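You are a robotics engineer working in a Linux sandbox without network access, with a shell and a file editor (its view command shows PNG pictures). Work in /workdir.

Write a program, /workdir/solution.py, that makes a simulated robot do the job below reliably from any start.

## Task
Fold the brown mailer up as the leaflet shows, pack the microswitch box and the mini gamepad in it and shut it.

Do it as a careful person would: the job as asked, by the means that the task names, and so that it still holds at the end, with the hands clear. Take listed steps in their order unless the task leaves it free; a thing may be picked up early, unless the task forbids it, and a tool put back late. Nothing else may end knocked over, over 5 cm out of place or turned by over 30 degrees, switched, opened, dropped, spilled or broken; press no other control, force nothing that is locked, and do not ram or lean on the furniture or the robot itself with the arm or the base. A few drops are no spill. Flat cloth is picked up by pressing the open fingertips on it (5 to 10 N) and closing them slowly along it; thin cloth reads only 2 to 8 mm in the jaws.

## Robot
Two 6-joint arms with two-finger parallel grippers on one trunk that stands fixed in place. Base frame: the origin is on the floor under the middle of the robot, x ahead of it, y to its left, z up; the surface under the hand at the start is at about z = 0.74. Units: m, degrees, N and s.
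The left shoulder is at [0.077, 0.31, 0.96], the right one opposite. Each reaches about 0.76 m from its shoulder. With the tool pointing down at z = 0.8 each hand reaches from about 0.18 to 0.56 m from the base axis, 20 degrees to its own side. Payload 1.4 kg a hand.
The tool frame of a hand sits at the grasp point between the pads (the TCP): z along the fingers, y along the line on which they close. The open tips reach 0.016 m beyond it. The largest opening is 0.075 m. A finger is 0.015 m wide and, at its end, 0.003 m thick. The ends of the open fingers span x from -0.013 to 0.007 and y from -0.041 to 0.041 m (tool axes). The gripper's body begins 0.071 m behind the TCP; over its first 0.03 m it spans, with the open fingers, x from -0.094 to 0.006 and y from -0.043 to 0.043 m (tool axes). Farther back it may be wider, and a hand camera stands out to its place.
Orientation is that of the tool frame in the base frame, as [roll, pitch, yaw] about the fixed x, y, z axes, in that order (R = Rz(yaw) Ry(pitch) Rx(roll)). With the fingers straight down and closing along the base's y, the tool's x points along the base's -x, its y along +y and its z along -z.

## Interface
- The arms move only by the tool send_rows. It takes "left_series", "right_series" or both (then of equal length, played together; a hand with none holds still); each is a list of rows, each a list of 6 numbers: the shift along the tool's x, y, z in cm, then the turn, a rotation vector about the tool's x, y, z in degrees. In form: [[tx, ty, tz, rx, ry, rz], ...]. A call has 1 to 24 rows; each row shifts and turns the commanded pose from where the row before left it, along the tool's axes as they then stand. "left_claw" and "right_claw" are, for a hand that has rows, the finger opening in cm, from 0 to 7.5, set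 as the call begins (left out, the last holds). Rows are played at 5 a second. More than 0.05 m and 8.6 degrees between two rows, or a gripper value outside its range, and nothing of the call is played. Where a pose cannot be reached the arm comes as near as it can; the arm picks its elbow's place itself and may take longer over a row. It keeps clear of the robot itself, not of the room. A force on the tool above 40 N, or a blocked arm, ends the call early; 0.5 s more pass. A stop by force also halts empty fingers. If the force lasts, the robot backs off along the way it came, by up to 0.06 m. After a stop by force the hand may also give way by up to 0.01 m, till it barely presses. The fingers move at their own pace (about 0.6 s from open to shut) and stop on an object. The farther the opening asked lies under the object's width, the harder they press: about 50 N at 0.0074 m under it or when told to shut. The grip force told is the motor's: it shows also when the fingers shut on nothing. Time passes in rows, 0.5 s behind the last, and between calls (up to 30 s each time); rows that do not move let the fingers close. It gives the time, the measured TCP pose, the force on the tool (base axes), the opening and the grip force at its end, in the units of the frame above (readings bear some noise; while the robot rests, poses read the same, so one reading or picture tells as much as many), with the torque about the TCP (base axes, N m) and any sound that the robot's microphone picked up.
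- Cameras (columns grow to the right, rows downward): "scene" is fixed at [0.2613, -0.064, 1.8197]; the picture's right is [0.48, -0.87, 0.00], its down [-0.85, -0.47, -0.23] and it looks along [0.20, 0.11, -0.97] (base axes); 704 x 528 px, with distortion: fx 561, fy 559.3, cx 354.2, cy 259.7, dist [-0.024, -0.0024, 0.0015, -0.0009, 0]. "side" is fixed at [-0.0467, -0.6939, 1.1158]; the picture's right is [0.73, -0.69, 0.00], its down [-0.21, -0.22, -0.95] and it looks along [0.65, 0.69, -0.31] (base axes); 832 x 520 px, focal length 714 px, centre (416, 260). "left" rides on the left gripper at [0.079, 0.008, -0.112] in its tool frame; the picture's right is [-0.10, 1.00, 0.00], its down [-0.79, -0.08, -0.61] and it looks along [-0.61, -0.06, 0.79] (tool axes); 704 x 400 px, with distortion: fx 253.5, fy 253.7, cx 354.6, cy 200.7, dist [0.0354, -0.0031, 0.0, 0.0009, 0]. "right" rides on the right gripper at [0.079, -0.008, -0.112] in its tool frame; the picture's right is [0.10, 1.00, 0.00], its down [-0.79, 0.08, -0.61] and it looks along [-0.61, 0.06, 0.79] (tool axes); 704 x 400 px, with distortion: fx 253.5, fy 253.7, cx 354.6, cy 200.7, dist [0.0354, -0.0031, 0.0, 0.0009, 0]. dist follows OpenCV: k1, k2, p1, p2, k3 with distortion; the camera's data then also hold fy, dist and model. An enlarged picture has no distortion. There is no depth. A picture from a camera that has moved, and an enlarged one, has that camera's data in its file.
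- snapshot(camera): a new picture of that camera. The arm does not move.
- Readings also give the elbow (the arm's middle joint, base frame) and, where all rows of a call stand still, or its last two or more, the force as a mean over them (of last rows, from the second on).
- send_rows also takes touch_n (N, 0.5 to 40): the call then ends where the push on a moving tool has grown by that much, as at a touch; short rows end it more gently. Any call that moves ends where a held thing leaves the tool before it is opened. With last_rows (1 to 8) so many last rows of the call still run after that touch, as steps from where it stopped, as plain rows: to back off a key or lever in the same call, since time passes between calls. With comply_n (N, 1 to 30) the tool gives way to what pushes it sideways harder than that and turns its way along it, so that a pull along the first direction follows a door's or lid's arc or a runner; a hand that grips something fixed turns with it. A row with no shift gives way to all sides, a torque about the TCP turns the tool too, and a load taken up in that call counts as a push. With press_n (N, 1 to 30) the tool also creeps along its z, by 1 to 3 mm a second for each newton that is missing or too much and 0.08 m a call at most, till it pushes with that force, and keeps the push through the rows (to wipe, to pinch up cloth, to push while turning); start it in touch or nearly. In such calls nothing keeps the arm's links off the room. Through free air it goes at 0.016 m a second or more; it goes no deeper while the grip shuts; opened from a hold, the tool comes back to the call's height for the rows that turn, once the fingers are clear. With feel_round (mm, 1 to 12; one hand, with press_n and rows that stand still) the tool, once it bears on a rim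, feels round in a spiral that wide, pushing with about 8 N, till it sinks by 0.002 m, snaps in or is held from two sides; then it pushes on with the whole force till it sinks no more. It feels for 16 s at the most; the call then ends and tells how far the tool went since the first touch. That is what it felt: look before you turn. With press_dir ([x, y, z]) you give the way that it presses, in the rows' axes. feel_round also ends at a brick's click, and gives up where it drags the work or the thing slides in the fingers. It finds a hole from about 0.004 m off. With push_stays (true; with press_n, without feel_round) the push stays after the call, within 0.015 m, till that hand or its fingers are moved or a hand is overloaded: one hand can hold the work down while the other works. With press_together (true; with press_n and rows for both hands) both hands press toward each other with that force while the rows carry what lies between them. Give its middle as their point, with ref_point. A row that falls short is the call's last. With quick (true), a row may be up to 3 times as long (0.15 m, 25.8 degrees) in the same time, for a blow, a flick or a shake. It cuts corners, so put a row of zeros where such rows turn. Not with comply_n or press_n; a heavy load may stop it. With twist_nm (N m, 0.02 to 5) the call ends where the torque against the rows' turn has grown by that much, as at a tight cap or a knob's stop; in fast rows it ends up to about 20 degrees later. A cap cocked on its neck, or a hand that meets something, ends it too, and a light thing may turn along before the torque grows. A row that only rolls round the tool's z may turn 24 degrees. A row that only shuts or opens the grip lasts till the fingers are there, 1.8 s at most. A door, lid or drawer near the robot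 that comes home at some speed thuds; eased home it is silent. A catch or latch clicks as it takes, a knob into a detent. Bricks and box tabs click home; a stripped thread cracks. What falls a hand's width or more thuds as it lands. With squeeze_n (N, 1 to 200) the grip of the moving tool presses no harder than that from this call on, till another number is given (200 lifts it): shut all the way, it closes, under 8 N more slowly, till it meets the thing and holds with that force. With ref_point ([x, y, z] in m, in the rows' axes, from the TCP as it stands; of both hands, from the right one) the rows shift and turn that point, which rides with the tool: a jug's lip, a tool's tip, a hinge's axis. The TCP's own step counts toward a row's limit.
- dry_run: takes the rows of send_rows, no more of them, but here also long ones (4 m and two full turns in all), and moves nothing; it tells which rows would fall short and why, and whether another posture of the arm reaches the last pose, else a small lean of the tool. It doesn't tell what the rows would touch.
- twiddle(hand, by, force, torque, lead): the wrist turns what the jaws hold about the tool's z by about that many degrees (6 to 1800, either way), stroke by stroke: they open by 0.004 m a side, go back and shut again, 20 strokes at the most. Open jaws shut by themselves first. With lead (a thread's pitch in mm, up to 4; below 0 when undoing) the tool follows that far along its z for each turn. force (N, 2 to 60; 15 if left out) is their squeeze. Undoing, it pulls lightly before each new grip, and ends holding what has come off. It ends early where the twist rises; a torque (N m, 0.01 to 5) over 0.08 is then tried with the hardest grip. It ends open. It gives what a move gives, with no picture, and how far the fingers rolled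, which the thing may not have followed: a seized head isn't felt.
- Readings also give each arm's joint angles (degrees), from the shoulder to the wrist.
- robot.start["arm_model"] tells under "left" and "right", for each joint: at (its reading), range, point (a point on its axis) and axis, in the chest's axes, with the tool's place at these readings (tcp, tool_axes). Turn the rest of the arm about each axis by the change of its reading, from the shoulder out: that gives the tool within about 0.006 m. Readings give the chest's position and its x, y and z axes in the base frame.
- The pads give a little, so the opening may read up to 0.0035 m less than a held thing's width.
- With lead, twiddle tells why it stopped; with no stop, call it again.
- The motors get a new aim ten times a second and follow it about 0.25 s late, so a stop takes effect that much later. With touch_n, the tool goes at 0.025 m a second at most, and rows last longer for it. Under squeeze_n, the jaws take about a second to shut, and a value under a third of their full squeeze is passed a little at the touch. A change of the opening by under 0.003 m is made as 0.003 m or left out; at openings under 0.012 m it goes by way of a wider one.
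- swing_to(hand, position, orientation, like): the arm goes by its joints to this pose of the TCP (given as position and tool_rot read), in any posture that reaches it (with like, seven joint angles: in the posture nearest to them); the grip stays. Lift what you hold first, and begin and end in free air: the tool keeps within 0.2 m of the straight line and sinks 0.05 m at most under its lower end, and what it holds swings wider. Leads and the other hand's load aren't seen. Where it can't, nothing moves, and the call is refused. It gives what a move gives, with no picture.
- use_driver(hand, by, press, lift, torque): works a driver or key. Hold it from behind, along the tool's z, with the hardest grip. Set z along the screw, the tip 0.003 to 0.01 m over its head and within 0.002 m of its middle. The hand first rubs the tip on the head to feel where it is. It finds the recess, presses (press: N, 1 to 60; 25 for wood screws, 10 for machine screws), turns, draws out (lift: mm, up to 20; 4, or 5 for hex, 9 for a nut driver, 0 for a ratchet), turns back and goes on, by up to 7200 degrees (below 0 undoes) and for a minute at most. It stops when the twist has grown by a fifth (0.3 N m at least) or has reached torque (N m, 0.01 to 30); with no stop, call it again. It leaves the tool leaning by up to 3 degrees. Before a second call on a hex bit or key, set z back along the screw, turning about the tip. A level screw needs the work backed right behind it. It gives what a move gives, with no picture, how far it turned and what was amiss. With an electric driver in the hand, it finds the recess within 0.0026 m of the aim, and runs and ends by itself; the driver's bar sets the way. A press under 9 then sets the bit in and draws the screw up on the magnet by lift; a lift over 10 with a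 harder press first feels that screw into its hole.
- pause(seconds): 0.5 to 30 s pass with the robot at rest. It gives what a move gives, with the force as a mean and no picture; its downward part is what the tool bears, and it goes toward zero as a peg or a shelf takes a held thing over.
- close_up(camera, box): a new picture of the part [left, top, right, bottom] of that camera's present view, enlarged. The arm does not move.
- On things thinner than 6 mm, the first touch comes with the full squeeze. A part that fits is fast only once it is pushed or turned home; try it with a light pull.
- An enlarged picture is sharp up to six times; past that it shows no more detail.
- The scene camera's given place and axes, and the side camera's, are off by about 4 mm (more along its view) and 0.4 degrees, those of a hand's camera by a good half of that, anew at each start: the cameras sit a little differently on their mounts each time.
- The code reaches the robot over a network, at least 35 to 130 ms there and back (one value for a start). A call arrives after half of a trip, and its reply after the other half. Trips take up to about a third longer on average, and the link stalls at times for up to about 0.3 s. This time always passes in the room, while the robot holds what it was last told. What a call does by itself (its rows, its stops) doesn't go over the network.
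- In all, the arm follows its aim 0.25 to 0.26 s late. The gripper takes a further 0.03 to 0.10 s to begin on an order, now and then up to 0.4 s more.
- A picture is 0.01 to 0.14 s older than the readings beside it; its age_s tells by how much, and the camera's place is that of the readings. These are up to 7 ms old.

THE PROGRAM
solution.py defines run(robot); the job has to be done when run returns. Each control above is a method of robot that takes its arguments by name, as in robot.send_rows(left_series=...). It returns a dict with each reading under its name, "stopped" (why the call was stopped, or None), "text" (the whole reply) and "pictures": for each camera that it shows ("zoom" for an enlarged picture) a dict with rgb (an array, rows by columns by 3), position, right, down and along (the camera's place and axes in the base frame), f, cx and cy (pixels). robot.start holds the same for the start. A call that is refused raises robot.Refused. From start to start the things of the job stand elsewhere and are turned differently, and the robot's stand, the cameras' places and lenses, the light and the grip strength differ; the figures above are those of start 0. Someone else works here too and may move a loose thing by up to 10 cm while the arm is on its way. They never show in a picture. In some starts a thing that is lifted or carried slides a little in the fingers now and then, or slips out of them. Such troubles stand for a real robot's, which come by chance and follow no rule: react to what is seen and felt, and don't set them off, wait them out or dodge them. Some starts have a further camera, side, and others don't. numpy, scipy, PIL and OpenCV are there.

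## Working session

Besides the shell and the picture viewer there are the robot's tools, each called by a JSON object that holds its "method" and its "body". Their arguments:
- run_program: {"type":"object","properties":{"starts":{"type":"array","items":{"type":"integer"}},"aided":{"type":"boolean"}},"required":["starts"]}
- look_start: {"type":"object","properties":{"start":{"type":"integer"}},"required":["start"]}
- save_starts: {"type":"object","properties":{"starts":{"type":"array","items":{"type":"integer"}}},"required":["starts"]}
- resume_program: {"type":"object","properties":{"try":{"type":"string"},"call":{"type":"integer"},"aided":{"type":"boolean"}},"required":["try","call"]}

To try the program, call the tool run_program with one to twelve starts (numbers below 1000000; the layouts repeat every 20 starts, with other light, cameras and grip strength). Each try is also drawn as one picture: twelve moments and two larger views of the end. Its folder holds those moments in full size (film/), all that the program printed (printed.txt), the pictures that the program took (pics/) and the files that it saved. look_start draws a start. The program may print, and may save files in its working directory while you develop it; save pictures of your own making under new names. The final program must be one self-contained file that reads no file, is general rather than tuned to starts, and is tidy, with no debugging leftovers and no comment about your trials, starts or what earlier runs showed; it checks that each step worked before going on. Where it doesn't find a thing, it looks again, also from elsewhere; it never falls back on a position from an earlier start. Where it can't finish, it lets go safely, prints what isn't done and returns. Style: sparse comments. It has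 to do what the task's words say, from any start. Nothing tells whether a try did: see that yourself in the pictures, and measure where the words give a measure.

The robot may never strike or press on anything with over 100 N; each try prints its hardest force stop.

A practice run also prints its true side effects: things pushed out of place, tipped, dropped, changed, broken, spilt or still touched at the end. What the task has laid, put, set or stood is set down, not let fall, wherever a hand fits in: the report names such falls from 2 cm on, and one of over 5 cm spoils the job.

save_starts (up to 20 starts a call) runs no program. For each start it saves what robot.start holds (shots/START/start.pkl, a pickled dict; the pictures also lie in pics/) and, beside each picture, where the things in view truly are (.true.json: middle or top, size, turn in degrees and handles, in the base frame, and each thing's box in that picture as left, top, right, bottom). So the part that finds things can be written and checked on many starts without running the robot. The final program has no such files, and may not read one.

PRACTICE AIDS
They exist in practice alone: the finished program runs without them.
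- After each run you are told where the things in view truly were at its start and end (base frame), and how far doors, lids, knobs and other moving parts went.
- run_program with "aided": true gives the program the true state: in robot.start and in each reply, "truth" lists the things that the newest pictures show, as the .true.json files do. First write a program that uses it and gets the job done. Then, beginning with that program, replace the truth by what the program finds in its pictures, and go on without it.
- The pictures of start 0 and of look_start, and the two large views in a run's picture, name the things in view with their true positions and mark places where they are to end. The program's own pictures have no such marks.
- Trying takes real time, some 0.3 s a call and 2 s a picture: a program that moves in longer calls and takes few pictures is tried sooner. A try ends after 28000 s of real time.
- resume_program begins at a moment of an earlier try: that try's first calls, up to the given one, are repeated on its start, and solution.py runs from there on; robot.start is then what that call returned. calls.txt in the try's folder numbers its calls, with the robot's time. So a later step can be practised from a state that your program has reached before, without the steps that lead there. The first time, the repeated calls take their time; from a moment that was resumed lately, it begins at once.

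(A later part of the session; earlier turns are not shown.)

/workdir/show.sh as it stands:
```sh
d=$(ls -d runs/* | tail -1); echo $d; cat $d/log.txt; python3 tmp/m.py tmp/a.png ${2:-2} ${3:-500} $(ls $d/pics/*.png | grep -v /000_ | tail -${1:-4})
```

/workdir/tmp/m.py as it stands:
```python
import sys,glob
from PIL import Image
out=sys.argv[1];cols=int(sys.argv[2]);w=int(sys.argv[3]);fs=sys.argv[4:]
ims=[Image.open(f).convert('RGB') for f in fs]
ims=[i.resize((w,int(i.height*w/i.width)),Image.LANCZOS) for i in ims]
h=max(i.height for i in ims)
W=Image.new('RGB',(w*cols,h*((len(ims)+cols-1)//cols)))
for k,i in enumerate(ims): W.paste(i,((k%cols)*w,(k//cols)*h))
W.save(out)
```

{"method": "resume_program", "body": {"try": "037_start7", "call": 28, "aided": true}}

```text
start 7: the program ran to its end; ended at 163 s after 55 calls; force stops 0; side effects: none; picture: runs/038_start7/film.png
truly, at the start (base frame, m): brown mailer middle [0.412, -0.028, 0.741], turned -83.0 degrees; microswitch box middle [0.514, -0.332, 0.748], turned -22.0 degrees; brown mailer inside top [0.416, -0.027, 0.743], turned -83.0 degrees; mini gamepad middle [0.439, 0.347, 0.748], turned -146.0 degrees; brown mailer right front ear middle [0.347, -0.145, 0.741], turned to -0.0 degrees (shut 90.0, open 0.0); brown mailer front wall middle [0.332, -0.038, 0.741], turned to 0.0 degrees (shut 90.0, open 0.0); brown mailer right outer wall middle [0.428, -0.145, 0.741], turned to -0.0 degrees (shut 90.0, open 0.0); brown mailer right wall top middle [0.432, -0.177, 0.741], turned to -0.0 degrees (shut 90.0, open 0.0); brown mailer right inner wall middle [0.436, -0.209, 0.741], turned to -0.0 degrees (shut 90.0, open 0.0); brown mailer left front ear middle [0.32, 0.069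, 0.741], turned to -0.0 degrees (shut 90.0, open 0.0); brown mailer right back ear middle [0.505, -0.124, 0.741], turned to 0.0 degrees (shut 90.0, open 0.0); brown mailer back wall middle [0.493, -0.017, 0.741], turned to -0.0 degrees (shut 90.0, open 0.0); brown mailer left outer wall middle [0.397, 0.089, 0.741], turned to -0.0 degrees (shut 90.0, open 0.0); brown mailer left wall top middle [0.393, 0.122, 0.741], turned to -0.0 degrees (shut 90.0, open 0.0); brown mailer left back ear middle [0.477, 0.089, 0.741], turned to 0.0 degrees (shut 90.0, open 0.0); brown mailer right lid wing middle [0.584, -0.105, 0.741], turned to 0.0 degrees (shut 90.0, open 0.0)
truly, at the end (base frame, m): brown mailer middle [0.398, 0.0, 0.741], turned -73.0 degrees; microswitch box middle [0.514, -0.332, 0.748], turned -22.0 degrees; brown mailer inside top [0.402, 0.002, 0.743], turned -73.0 degrees; mini gamepad middle [0.439, 0.347, 0.748], turned -146.0 degrees; brown mailer left lid wing middle [0.442, 0.117, 0.847], turned to 0.2 degrees (shut 90.0, open 0.0); brown mailer left back ear middle [0.425, 0.121, 0.768], turned to 0.0 degrees (shut 90.0, open 0.0); brown mailer front wall middle [0.334, -0.019, 0.766], turned to 57.3 degrees (shut 90.0, open 0.0); brown mailer lid middle [0.471, 0.022, 0.847], turned to 11.2 degrees (shut 90.0, open 0.0); brown mailer left outer wall middle [0.364, 0.113, 0.742], turned to 0.1 degrees (shut 90.0, open 0.0); brown mailer back wall middle [0.456, 0.018, 0.77], turned to 72.0 degrees (shut 90.0, open 0.0); brown mailer left front ear middle [0.303, 0.084, 0.765], turned to 0.0 degrees (shut 90.0, open 0.0); brown mailer right front ear middle [0.366, -0.122, 0.765], turned to 1.3 degrees (shut 90.0, open 0.0); brown mailer left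 wall top middle [0.354, 0.145, 0.742], turned to 0.0 degrees (shut 90.0, open 0.0); brown mailer tuck flap middle [0.479, 0.025, 0.922], turned to 0.4 degrees (shut 90.0, open 0.0); brown mailer left inner wall middle [0.345, 0.175, 0.742], turned to 0.0 degrees (shut 90.0, open 0.0); brown mailer right outer wall middle [0.433, -0.113, 0.742], turned to 0.0 degrees (shut 90.0, open 0.0)
truly, parts that move: brown mailer right front ear turns from 90 (shut) to 0 (open) degrees: -0 at the start, -0 to 2.9 on the way, 1.3 at the end; brown mailer front wall turns from 90 (shut) to 0 (open) degrees: 0 at the start, -1.7 to 108.3 on the way, 57.3 at the end; brown mailer right outer wall turns from 90 (shut) to 0 (open) degrees: -0 at the start, -0.2 to 0.4 on the way, 0 at the end; brown mailer right wall top turns from 90 (shut) to 0 (open) degrees: -0 at the start, -0 to -0 on the way, 0 at the end; brown mailer right inner wall turns from 90 (shut) to 0 (open) degrees: -0 at the start, -0 to -0 on the way, -0 at the end; brown mailer left front ear turns from 90 (shut) to 0 (open) degrees: -0 at the start, -0 to -0 on the way, 0 at the end; brown mailer right back ear turns from 90 (shut) to 0 (open) degrees: 0 at the start, -6.3 to 0.1 on the way, 0 at the end; brown mailer back wall turns from 90 (shut) to 0 (open) degrees: -0 at the start, -0 to 139.6 on the way, 72 at the end
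```

```bash
cd /workdir && sh show.sh 6 3 450
```

```text
runs/038_start7
hold l [-18.  97.  10.] F [  1.   1. -15.] w0  | 0.381 -0.004 -87
table r [  35. -122.    1.] F [ 0. -0. -5.] w30  | 0.381 -0.004 -87
slide r [  36. -110.    1.] F [ 0.  5. -1.] w30  | 0.382 -0.005 -87
36 r [ 42. -80.  93.] F [-6. 11. -1.] w30 back=32 front=7 | 0.392 -0.006 -85 tilt 33
back r [  39. -115.   56.] F [ 1. -2. -0.] w30 back=6 | 0.384 -0.007 -85 tilt 7
behind r [  37. -119.   20.] F [-0.  1. -2.] w0 back=6 | 0.384 -0.007 -85 tilt 7
75 r [ 37.  11. 155.] F [-0.  4. -1.] w0 back=73 front=4 | 0.420 -0.004 -85 tilt 73
back r [  39. -127.   93.] F [ 5. -5.  1.] w0 back=31 front=1 | 0.391 -0.006 -85 tilt 31
rel l [-21.  95.  76.] F [ 0. -1.  3.] w0 back=28 front=1 | 0.360 0.005 -92 tilt 29
== checkpoint t1 44 68.5 back=28 front=1 | 0.360 0.005 -92 tilt 29
hold l [-39. 229.  10.] F [ -1.  -3. -10.] w0 back=28 front=1 | 0.360 0.005 -92 tilt 29
80 r [ 46.  27. 160.] F [-2.  4.  1.] w0 back=72 front=3 lid=7 | 0.397 0.003 -92 tilt 80
105 r [ 47.  86. 137.] F [-1.  5. -0.] w0 back=95 front=3 lid=9 tuck=2 | 0.422 0.002 -92 tilt 106
130 r [ 49. 133. 102.] F [-2.  7. -1.] w0 back=124 front=3 lid=8 | 0.441 0.001 -92 tilt 132
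140 r [ 49. 143.  86.] F [-5. 12. -3.] w0 back=135 front=-2 lid=5 | 0.446 0.001 -92 tilt 140
free r [ 49. 144.  87.] F [-3.  7. -2.] w0 back=135 lid=6 | 0.446 0.001 -92 tilt 141
150 r [ 48. 167.  70.] F [ 2. -3. -3.] w0 back=138 bearR=-4 front=3 lid=18 | 0.457 0.001 -92 tilt 157
155 r [ 48. 175.  60.] F [ 2. -3. -2.] w0 back=139 bearR=-6 front=3 lid=26 | 0.462 0.001 -92 tilt 166
held r [ 48. 175.  60.] F [ 2. -3. -2.] w0 back=140 bearR=-6 front=3 lid=26 | 0.463 0.001 -92 tilt 166
back r [ 45. -21. 180.] F [ 0. -2.  1.] w0 front=2 | 0.402 0.000 -90 tilt 82
[  0.354   0.002 -90.185]
== checkpoint t2 59 109.4 back=82 front=2 lid=12 | 0.402 0.000 -90 tilt 82
pinched r [ 26.  32. 126.] F [-1.  1. -0.] w2 back=81 front=1 lid=11 | 0.401 0.000 -90 tilt 81
0.25 r [26. 13. 99.] F [-3.  4. -6.] w2 back=72 front=15 lid=11 | 0.389 0.000 -90 tilt 69
0.5 r [ 26. -29.  70.] F [-1.  0. -5.] w2 back=71 front=52 lid=11 | 0.368 0.000 -90 tilt 40
0.75 r [ 26. -48.  32.] F [-4.  5. -3.] w2 back=71 front=80 lid=11 | 0.360 0.001 -90 tilt 17
1.0 r [ 24. -50.   3.] F [ 0.  1. -7.] w2 back=71 front=100 lid=11 | 0.359 0.002 -90
open r [ 30. -67.  49.] F [-0.  0.  1.] w60 back=72 front=50 lid=11 | 0.380 0.002 -87
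== checkpoint t3 68 122.9 back=72 front=50 lid=11 | 0.380 0.002 -87
hold l [-52.  17.  10.] F [ -0.  -1. -14.] w0 back=72 front=50 lid=11 | 0.380 0.002 -87
90 r [ 49. -44.  62.] F [-2.  8. -1.] w0 back=72 front=97 lid=11 | 0.384 0.001 -84
115 r [ 53. -25.  42.] F [-0.  4. -3.] w0 back=72 front=108 | 0.391 0.000 -79
135 r [ 62. -34.  20.] F [-1.  5. -2.] w0 back=72 front=95 lid=11 | 0.392 0.000 -78
150 r [ 68. -39.   3.] F [ 0.  4. -4.] w0 back=72 fearR=3 front=93 lid=11 | 0.392 0.000 -78
158 r [ 67. -40.   3.] F [-1. -1. -8.] w0 back=72 fearR=3 front=94 lid=11 | 0.392 0.000 -78
held r [ 67. -40.   3.] F [-1. -1. -8.] w0 back=72 fearR=3 front=94 lid=11 | 0.392 0.000 -78
back r [ 49. -79.  91.] F [ 1. -2.  5.] w0 back=72 fearR=1 front=57 lid=11 | 0.398 0.000 -73
== checkpoint t4 83 162.3 back=72 fearR=1 front=57 lid=11 | 0.398 0.000 -73
== checkpoint end 83 162.3 back=72 fearR=1 front=57 lid=11 | 0.398 0.000 -73
```

```bash
cd /workdir; ls; wc -l src/*.py dev/*.py tmp/*.py
```

```text
dev
mk.py
mk.sh
pics
rec.pkl
runs
shots
show.sh
solution.py
src
start0
tmp
  244 src/a_base.py
  108 src/b_vision.py
   83 src/c_job.py
   53 src/d_dev.py
   24 dev/e1.py
   21 dev/e2.py
   38 dev/e3.py
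   35 dev/e4.py
   32 dev/e5.py
   30 dev/e6.py
   17 dev/f1.py
   20 dev/f2.py
   15 dev/f3.py
   41 dev/g1.py
   42 dev/g2.py
   64 dev/g3.py
   27 dev/kin.py
   67 dev/lib0.py
   30 dev/lib1.py
   64 dev/model.py
   37 tmp/cal.py
   26 tmp/cal2.py
   45 tmp/dry.py
   17 tmp/geo.py
   70 tmp/geo2.py
   31 tmp/ikt.py
    9 tmp/m.py
   12 tmp/reach.py
    9 tmp/rect.py
   20 tmp/rect2.py
   15 tmp/st.py
   12 tmp/t.py
   11 tmp/top.py
 1369 total
```

```bash
cd /workdir; cat src/a_base.py; cat src/c_job.py; cat src/d_dev.py
```

```text
import cv2
import numpy as np
from scipy.optimize import least_squares
from scipy.spatial.transform import Rotation

TABLE = 0.74
HANDS = ('left', 'right')
SIDE = {'left': -1, 'right': 1}
TIP = (0, 0, 16)
DOWN = np.diag([-1., 1, -1])


class Failed(Exception):
    pass


def turn(vector):
    """Rotation matrix of a rotation vector in degrees."""
    return cv2.Rodrigues(np.radians(np.asarray(vector, float)))[0]


def about_z(angle):
    return turn([0, 0, angle])


def turn_of(R):
    return Rotation.from_matrix(R).as_rotvec(degrees=True)


def polar(angle):
    return np.array([np.cos(np.radians(angle)), np.sin(np.radians(angle))])


def wrap(angle, period=360):
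    return (angle + period / 2) % period - period / 2


def tool(heading, toward=0, lean=0):
    """Fingers down, gripper body toward `heading`, tips leaning toward `toward` (degrees left of +y)."""
    way = about_z(toward) @ [0, 1, 0]
    return turn(np.cross([0, 0, -1], way) * lean) @ about_z(heading + 90) @ DOWN


class Arm:
    """Kinematics of one arm, and how its true pose differs from its readings."""
    JOINTS = [0, 1, 3, 4, 5, 6]
    SERVO = np.degrees(1 / np.array([80, 80, 80, 11, 11, 11.]))
    MOST_STRAIN = 9.5
    FLEX = np.array([.04, .04, .04, .8, .9, .6])
    # joint offsets, camera mount (mm, degrees), arm mount (mm, degrees)
    SPREAD = np.array([1.] * 3 + [3.] * 3 + [2.] * 3 + [.25] * 3 + [1.5] * 3 + [.6] * 3)

    def __init__(self, model, chest):
        pick = lambda key: np.array(model[key], float)[self.JOINTS]
        self.at, self.limits, self.points = pick('at'), pick('range'), pick('point') + chest
        self.axes = pick('axis') / np.linalg.norm(pick('axis'), axis=1)[:, None]
        self.tcp = np.array(model['tcp']) + chest
        u, _, v = np.linalg.svd(np.array(model['tool_axes']).T)
        self.R = u @ v
        self.error = np.zeros(18)

    def forward(self, q):
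        R, t, points, axes = np.eye(3), np.zeros(3), [], []
        for point, axis, angle in zip(self.points, self.axes, q - self.at):
            points.append(R @ point + t)
            axes.append(R @ axis)
            Q = turn(axis * angle)
            R, t = R @ Q, t + R @ (point - Q @ point)
        return R @ self.tcp + t, R @ self.R, np.array(points), np.array(axes)

    def inverse(self, p, R):
        """Joint angles for a pose, and their distance from the limits (negative if out of reach)."""
        side = -np.sign(self.points[0, 1])
        wrist = p - .19 * R[:, 2] - self.points[0]
        swing = np.degrees(np.arctan2(wrist[1], wrist[0]))
        roll = wrap(swing - np.degrees(np.arctan2(-R[1, 0], -R[0, 0])))
        q = np.array([side * swing, 35, 90, 40, 90, np.clip(side * roll, -100, 100)])
        for _ in range(40):
            a, A, points, axes = self.forward(q)
            miss = np.r_[p - a, .2 * np.radians(turn_of(R @ A.T))]
            if np.linalg.norm(miss) < 1e-4:
                return q, np.abs(q[:, None] - self.limits).min()
            J = np.vstack([np.cross(axes, a - points).T, .2 * axes.T])
            step = np.degrees(np.linalg.solve(J.T @ J + 2e-5 * np.eye(6), J.T @ miss))
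            q = np.clip(q + step * min(1, 25 / np.abs(step).max()), *self.limits.T)
        return q, -1e3 * np.linalg.norm(miss)

    def sag(self, q):
        p, R, points, axes = self.forward(q)
        weights = [(1, 10, points[2]), (2, 10, points[2:4].mean(0)), (3, 4.5, points[4]),
                   (4, 4, points[5]), (5, 7, p - R @ [.02, 0, .13])]
        torque = sum(-w * np.cross(axes, at - points)[:, 2] * (np.arange(6) <= k) for k, w, at in weights)
        return self.FLEX * (torque - [0, 9, 5, .3, 0, 0])

    def true_pose(self, q, error=None, sag=None):
        e = self.error if error is None else error
        p, R = self.forward(q + e[:6] + (self.sag(q) if sag is None else sag))[:2]
        Q = turn(e[15:])
        return self.points[0] + Q @ (p - self.points[0]) + e[12:15] / 1e3, Q @ R

    def command(self, p, R, force=(0, 0, 0), at=None):
        """The pose to command so that the tool truly stands at (p, R) and pushes with `force`."""
        Q = turn(self.error[15:]).T
        home = lambda x: self.points[0] + Q @ (x - self.error[12:15] / 1e3 - self.points[0])
        q, margin = self.inverse(home(p), Q @ R)
        _, _, points, axes = self.forward(q)
        torque = np.cross(axes, home(p if at is None else at) - points) @ np.asarray(force, float)
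        strain = torque * (self.SERVO + self.FLEX)
        q = q - self.error[:6] - self.sag(q) + strain * min(1, self.MOST_STRAIN / (np.abs(strain).max() + 1e-9))
        if margin >= 0:
            margin = min((q - self.limits[:, 0]).min(), (self.limits[:, 1] - q).min())
        return (*self.forward(q)[:2], margin)


def project(cam, P):
    d = np.asarray(P, float) - cam['position']
    z = np.maximum(d @ cam['along'], 1e-3)
    x, y = np.clip(d @ cam['right'] / z, -3, 3), np.clip(d @ cam['down'] / z, -3, 3)
    if cam.get('dist') is not None:
        k1, k2, p1, p2, k3 = cam['dist']
        r = np.minimum(x * x + y * y, 4)
        x, y = x * k + 2 * p1 * x * y + p2 * (r + 2 * x * x), y * k + p1 * (r + 2 * y * y) + 2 * p2 * x * y
    return np.stack([cam['f'] * x + cam['cx'], cam.get('fy', cam['f']) * y + cam['cy']], -1)


def axes_of(cam):
    return np.column_stack([cam['right'], cam['down'], cam['along']])


def posed(cam, position, axes):
    return dict(cam, position=position, right=axes[:, 0], down=axes[:, 1], along=axes[:, 2])


def nudged(cam, x):
    return posed(cam, cam['position'] + x[:3] / 1e3, turn(x[3:]) @ axes_of(cam))


class Rig:
    """The robot, with moves and pictures in true coordinates."""

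    def __init__(self, robot):
        self.robot = robot
        self.last = robot.start
        chest = np.array(self.last['chest position'])
        self.arms = {h: Arm(self.last['arm_model'][h], chest) for h in HANDS}
        self.aim = {h: self.reading(h) for h in HANDS}
        self.fixed = {n: c for n, c in self.last['pictures'].items() if n not in HANDS}
        self.mounts = {n: np.zeros(6) for n in self.fixed}
        self.heard = ''

    def reading(self, hand):
        R = Rotation.from_euler('xyz', self.last[hand + '_tool_rot'], degrees=True).as_matrix()
        return np.array(self.last[hand + '_position'], float), R

    def joints(self, hand):
        return np.array(self.last[hand + '_joint angles'], float)[Arm.JOINTS]

    def pose(self, hand):
        arm, q = self.arms[hand], self.joints(hand)
        strain = np.clip(arm.inverse(*self.aim[hand])[0] - q, -15, 15)
        return arm.true_pose(q - strain * Arm.FLEX / Arm.SERVO)

    def width(self, hand):
        return 1e3 * self.last[hand + '_width']

    def rows(self, ways, step, swing):
        out = {h: [] for h in ways}
        now = {h: self.aim[h] for h in ways}
        for i in range(max(map(len, ways.values()))):
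            goal = {h: way[min(i, len(way) - 1)][:2] for h, way in ways.items()}
            spin = {h: turn_of(now[h][1].T @ goal[h][1]) for h in ways}
            n = max(max(1e3 * np.linalg.norm(goal[h][0] - now[h][0]) / step, np.linalg.norm(spin[h]) / swing)
                    for h in ways)
            n = max(1, int(np.ceil(n)))
            for h in ways:
                shift, R = (goal[h][0] - now[h][0]) / n, now[h][1]
                for _ in range(n):
                    out[h].append([float(v) for v in (*(100 * R.T @ shift), *(spin[h] / n))])
                    R = R @ turn(spin[h] / n)
            now = goal
        return out

    def move(self, ways, step=35, swing=8, claws=None, **options):
        """Play each hand's way (commanded poses). Returns False where a force stopped it."""
        ways = {h: way if isinstance(way, list) else [way] for h, way in ways.items()}
        for h, way in ways.items():
            if any(len(w) > 2 and w[2] < 0 for w in way):
                raise Failed(f'the {h} hand cannot reach its place')
        rows = self.rows(ways, step, swing)
        options.update({h + '_claw': mm / 10 for h, mm in (claws or {}).items()})
        for i in range(0, len(next(iter(rows.values()))), 24):
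            self.last = self.robot.send_rows(**{h + '_series': r[i:i + 24] for h, r in rows.items()}, **options)
            self.heard += self.last['text']
            short = 'out of reach' in self.last['text']
            if self.last['stopped'] or short:
                for h in ways:
                    self.aim[h] = self.reading(h)
                if short:
                    raise Failed('an arm could not follow its way')
                return False
        for h, way in ways.items():
            self.aim[h] = way[-1][:2]
        return True

    def grip(self, hand, mm, **options):
        self.move({hand: [self.aim[hand]] * 2}, claws={hand: mm}, **options)

    def raw_picture(self, name, box=None):
        if box is None:
            cam = self.robot.snapshot(camera=name)['pictures'][name]
        else:
            cam = self.robot.close_up(camera=name, box=box)['pictures']['zoom']
        cam = {k: np.array(v) if isinstance(v, list) else v for k, v in cam.items()}
        cam['name'] = name
        if name in HANDS:
            p, R = self.reading(name)
            cam['mount'] = R.T @ (cam['position'] - p), R.T @ axes_of(cam)
            cam['joints'] = self.joints(name)
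        return cam

    def corrected(self, cam, error=None, sag=None):
        name = cam['name']
        if name not in HANDS:
            return nudged(cam, self.mounts[name] if error is None else error)
        e = self.arms[name].error if error is None else error
        p, R = self.arms[name].true_pose(cam['joints'], e, sag)
        return posed(cam, p + R @ (cam['mount'][0] + e[6:9] / 1e3), R @ turn(e[9:12]) @ cam['mount'][1])

    def zoom_box(self, name, centre, size):
        cam = self.fixed[name]
        (u, v), (high, wide) = project(cam, centre), cam['rgb'].shape[:2]
        w = min(size * cam['f'] / ((centre - cam['position']) @ cam['along']), wide) / 2
        h = w * high / wide
        u, v = np.clip(u, w, wide - w), np.clip(v, h, high - h)
        return [int(u - w), int(v - h), int(u + w), int(v + h)]

    def picture(self, name, centre=None, size=None):
        return self.corrected(self.raw_picture(name, None if centre is None else self.zoom_box(name, centre, size)))


def jaw(R, width, side, x=0, z=16):
    """The tool's point at the tip of that finger which lies toward `side`."""
    return np.array([x, np.sign(R[:, 1] @ np.array(side, float)) * width / 2, z])
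class Job:
    def __init__(self, rig):
        self.rig = rig
        self.pose = np.array([.36, 0, -90.])

    def world(self, p):
        return placed(self.pose, np.asarray(p, float))

    def aim(self, hand, p, R, force=(0, 0, 0), at=TIP):
        """Command that puts the tool's point `at` on p, all in the mailer's frame (mm, N)."""
        Q, point = about_z(self.pose[2]), self.world(p)
        return self.rig.arms[hand].command(point - Q @ R @ at / 1e3, Q @ R, Q @ force, point)

    def tip(self, hand, at=TIP):
        p, R = self.rig.pose(hand)
        return about_z(self.pose[2]).T @ (1e3 * (p - self.world([0, 0, 0])) + R @ at)

    def parked(self, hand):
        return self.rig.arms[hand].command(np.array([.3, -.36 * SIDE[hand], .96]), DOWN)

    def survey(self):
        rig = self.rig
        rig.move({h: self.parked(h) for h in HANDS}, claws={h: 75 for h in HANDS})
        self.pose = rig.robot.pose()
        views = [rig.raw_picture(n, rig.zoom_box(n, self.world([0, 70, 0]), .7)) for n in rig.fixed]
        centre = self.world([0, 30, 0])
        for x, y, z, heading, toward, lean in ((.30, .17, .90, 30, 0, 0), (.28, .13, .88, 10, 45, 30), (.36, .20, .86, 50, 90, 35),
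                                               (.42, .22, .90, 100, 90, 15), (.40, .12, .88, 130, 20, 20)):
            Q = about_z(-90)
            goal = {h: rig.arms[h].command(np.array([x + (centre[0] - .4) / 2, centre[1] - s * (y + .06), z]), Q @ tool(s * heading, s * toward, lean))
                    for h, s in SIDE.items()}
            log([round(g[2]) for g in goal.values()])
            rig.move({h: [g] * 2 for h, g in goal.items() if g[2] > 2})
            views += [rig.raw_picture(h) for h, g in goal.items() if g[2] > 2]
        self.pose = calibrate(rig, views, self.pose)
        self.shift = self.pose - rig.robot.pose()
        log('shift', self.shift)

    def locate(self):
        self.pose = self.rig.robot.pose() + self.shift

    def hold(self, hand, p, R, force, high=70):
        rig, p = self.rig, np.array([*p, 4.])
        rig.move({hand: [self.aim(hand, p + [0, 0, z], R) for z in (high, 12)]}, claws={hand: 0})
        rig.move({hand: self.aim(hand, p, R, (0, 0, -6))}, step=4)
        self.spot = hand, self.tip(hand), R
        rig.move({hand: self.pressing(force)}, step=5, swing=3)

    def pressing(self, force):
        hand, p, R = self.spot
        return self.aim(hand, p, R, force)

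    def release(self, z=70):
        hand, p, R = self.spot
        self.rig.move({hand: [self.aim(hand, p + [0, 0, dz], R) for dz in (0, z)]}, step=20)

    def drag(self, goal):
        """Slide the flat blank to `goal` under two pressing fingertips."""
        rig, start = self.rig, self.pose.copy()
        ahead = np.clip(1e3 * (.33 - min(start[0], goal[0])), -20, 85)
        across = about_z(wrap(goal[2] - start[2]) / 2)
        spots = {h: across @ [s * 85, 0, 4] + [0, ahead, 0] for h, s in SIDE.items()}
        R = {h: about_z(-90) @ tool(s * 40, s * 75, 22) for h, s in SIDE.items()}
        arm = lambda h, p, force: rig.arms[h].command(p - R[h] @ TIP / 1e3, R[h], force, p)
        tip = lambda h: rig.pose(h)[0] + rig.pose(h)[1] @ TIP / 1e3
        rig.move({h: [arm(h, self.world(spots[h] + [0, 0, z]), (0, 0, 0)) for z in (70, 12)] for h in HANDS},
                 claws={h: 0 for h in HANDS})
        rig.move({h: arm(h, self.world(spots[h]), (0, 0, -4)) for h in HANDS}, step=4)
        spots = {h: self.tip(h) for h in HANDS}
        extra = {h: np.zeros(3) for h in HANDS}
        for u in (.5, 1, 1, 1):
            ways = {}
            for h in HANDS:
                to = placed(start + u * (goal - start), spots[h])
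                gap = (to - tip(h)) * [1, 1, 0]
                pull = 3 * gap / max(np.linalg.norm(gap), .008)
                ways[h] = arm(h, to, pull + [0, 0, -4])
            rig.move(ways, step=8)
            log('drag',[np.round(1e3*(placed(start + u * (goal - start), spots[h])-tip(h))) for h in HANDS],rig.robot.show())
        here = {h: tip(h) for h in HANDS}
        rig.move({h: arm(h, here[h], (0, 0, 0)) for h in HANDS}, step=6)
        rig.move({h: arm(h, here[h] + [0, 0, .06], (0, 0, 0)) for h in HANDS})
        self.pose = goal
import pickle,base64,traceback
np.set_printoptions(precision=3, suppress=True, linewidth=200)
LOG=open('log.txt','w')
def log(*a): print(*a,file=LOG,flush=True)
SHORT={'front wall':'front','back wall':'back','lid':'lid','tuck flap':'tuck'}
for n,w in (('R','right'),('L','left')):
    for k,v in (('front ear','fear'),('back ear','bear'),('lid wing','wing'),('outer wall','outer'),('wall top','top'),('inner wall','inner')): SHORT[w+' '+k]=v+n
class Spy:
    def __init__(s,robot,n): s.r=robot; s.start=robot.start; s.n=n; s.Refused=robot.Refused; s.T={}; s.note(robot.start)
    def note(s,r):
        s.fresh={t['name']:t for t in r.get('truth',[])}; s.T.update(s.fresh)
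        x=[l for l in r['text'].split('\n') if not l.startswith(('t:','left_','right_','chest','left joints allow','right joints allow','stops so far'))]
        if 'pictures' not in r or not r['pictures']:
            if x: log('   >>',' / '.join(x)[:400])
    def __getattr__(s,k):
        def call(**a):
            r=getattr(s.r,k)(**a); s.n+=1; s.note(r); return r
        return call
    def angles(s): return {SHORT[n[13:]]:t['now'] for n,t in s.fresh.items() if 'now' in t}
    def pose(s):
        m=s.T['brown mailer']; yaw=m['yaw']
        if m['tilt']>3:
            a=s.T['brown mailer back wall']['axis']; yaw=np.degrees(np.arctan2(a[1],a[0]))
            return np.array([*(np.array(s.T['brown mailer back wall']['pivot'][:2])-51.5e-3*polar(yaw+90)),yaw])
        P=[(t['pivot'],PANELS[SHORT[n[13:]]][1]) for n,t in s.fresh.items() if 'now' in t and PANELS[SHORT[n[13:]]][0]=='base']
        if len(P)>=3:
            a=np.array([complex(*p[0][:2]) for p in P]); b=np.array([complex(*p[1]) for p in P]); y=np.degrees(np.angle(np.sum((a-a.mean())*np.conj(b-b.mean()))))
            yaw=np.clip(y,yaw-.5,yaw+.5)
        return np.array(m['centre'][:2]+[yaw])
    def show(s):
        m=s.fresh.get('brown mailer')
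        return ' '.join('%s=%.0f'%kv for kv in sorted(s.angles().items()) if abs(kv[1])>=1)+(' | %.3f %.3f %.0f%s'%(*m['centre'][:2],m['yaw'],' tilt %d'%m['tilt'] if m['tilt'] else '') if m else '')
def save(job,tag):
    rig=job.rig
    st=dict(n=rig.robot.n,aim=rig.aim,err={h:rig.arms[h].error for h in HANDS},mounts=rig.mounts,fixed={n:{k:(v.shape if k=='rgb' else v) for k,v in c.items() if k not in('br','lum')} for n,c in rig.fixed.items()},job={k:v for k,v in job.__dict__.items() if k!='rig'})
    pickle.dump(st,open(f'ck_{tag}.pkl','wb')); log('== checkpoint',tag,rig.robot.n,rig.last['t'],rig.robot.show())
def begin(robot):
    st=pickle.loads(base64.b64decode(STATE)) if STATE else None
    rig=Rig(Spy(robot,st['n'] if st else 0)); job=Job(rig)
    if st:
        rig.aim=st['aim']; rig.mounts=st['mounts']; job.__dict__.update(st['job'])
        rig.fixed={n:dict(c,rgb=np.zeros(c['rgb'],'u1')) for n,c in st['fixed'].items()}
        for h in HANDS: rig.arms[h].error=st['err'][h]
    return job
def rep(job,h,tag='',at=TIP):
    rig=job.rig
    log(tag,h[0],np.round(job.tip(h,at),0),'F',np.round(-about_z(job.pose[2]).T@rig.last[h+'_ft_force'],0),'w%.0f'%rig.width(h),rig.robot.show())
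def see(job,cam='side',p=(0,0,40),size=.4): job.rig.picture(cam,job.world(p),size)
def run(robot):
    job=begin(robot)
    try: script(job)
    except Exception: log(traceback.format_exc()[-700:])
    save(job,'end')
```

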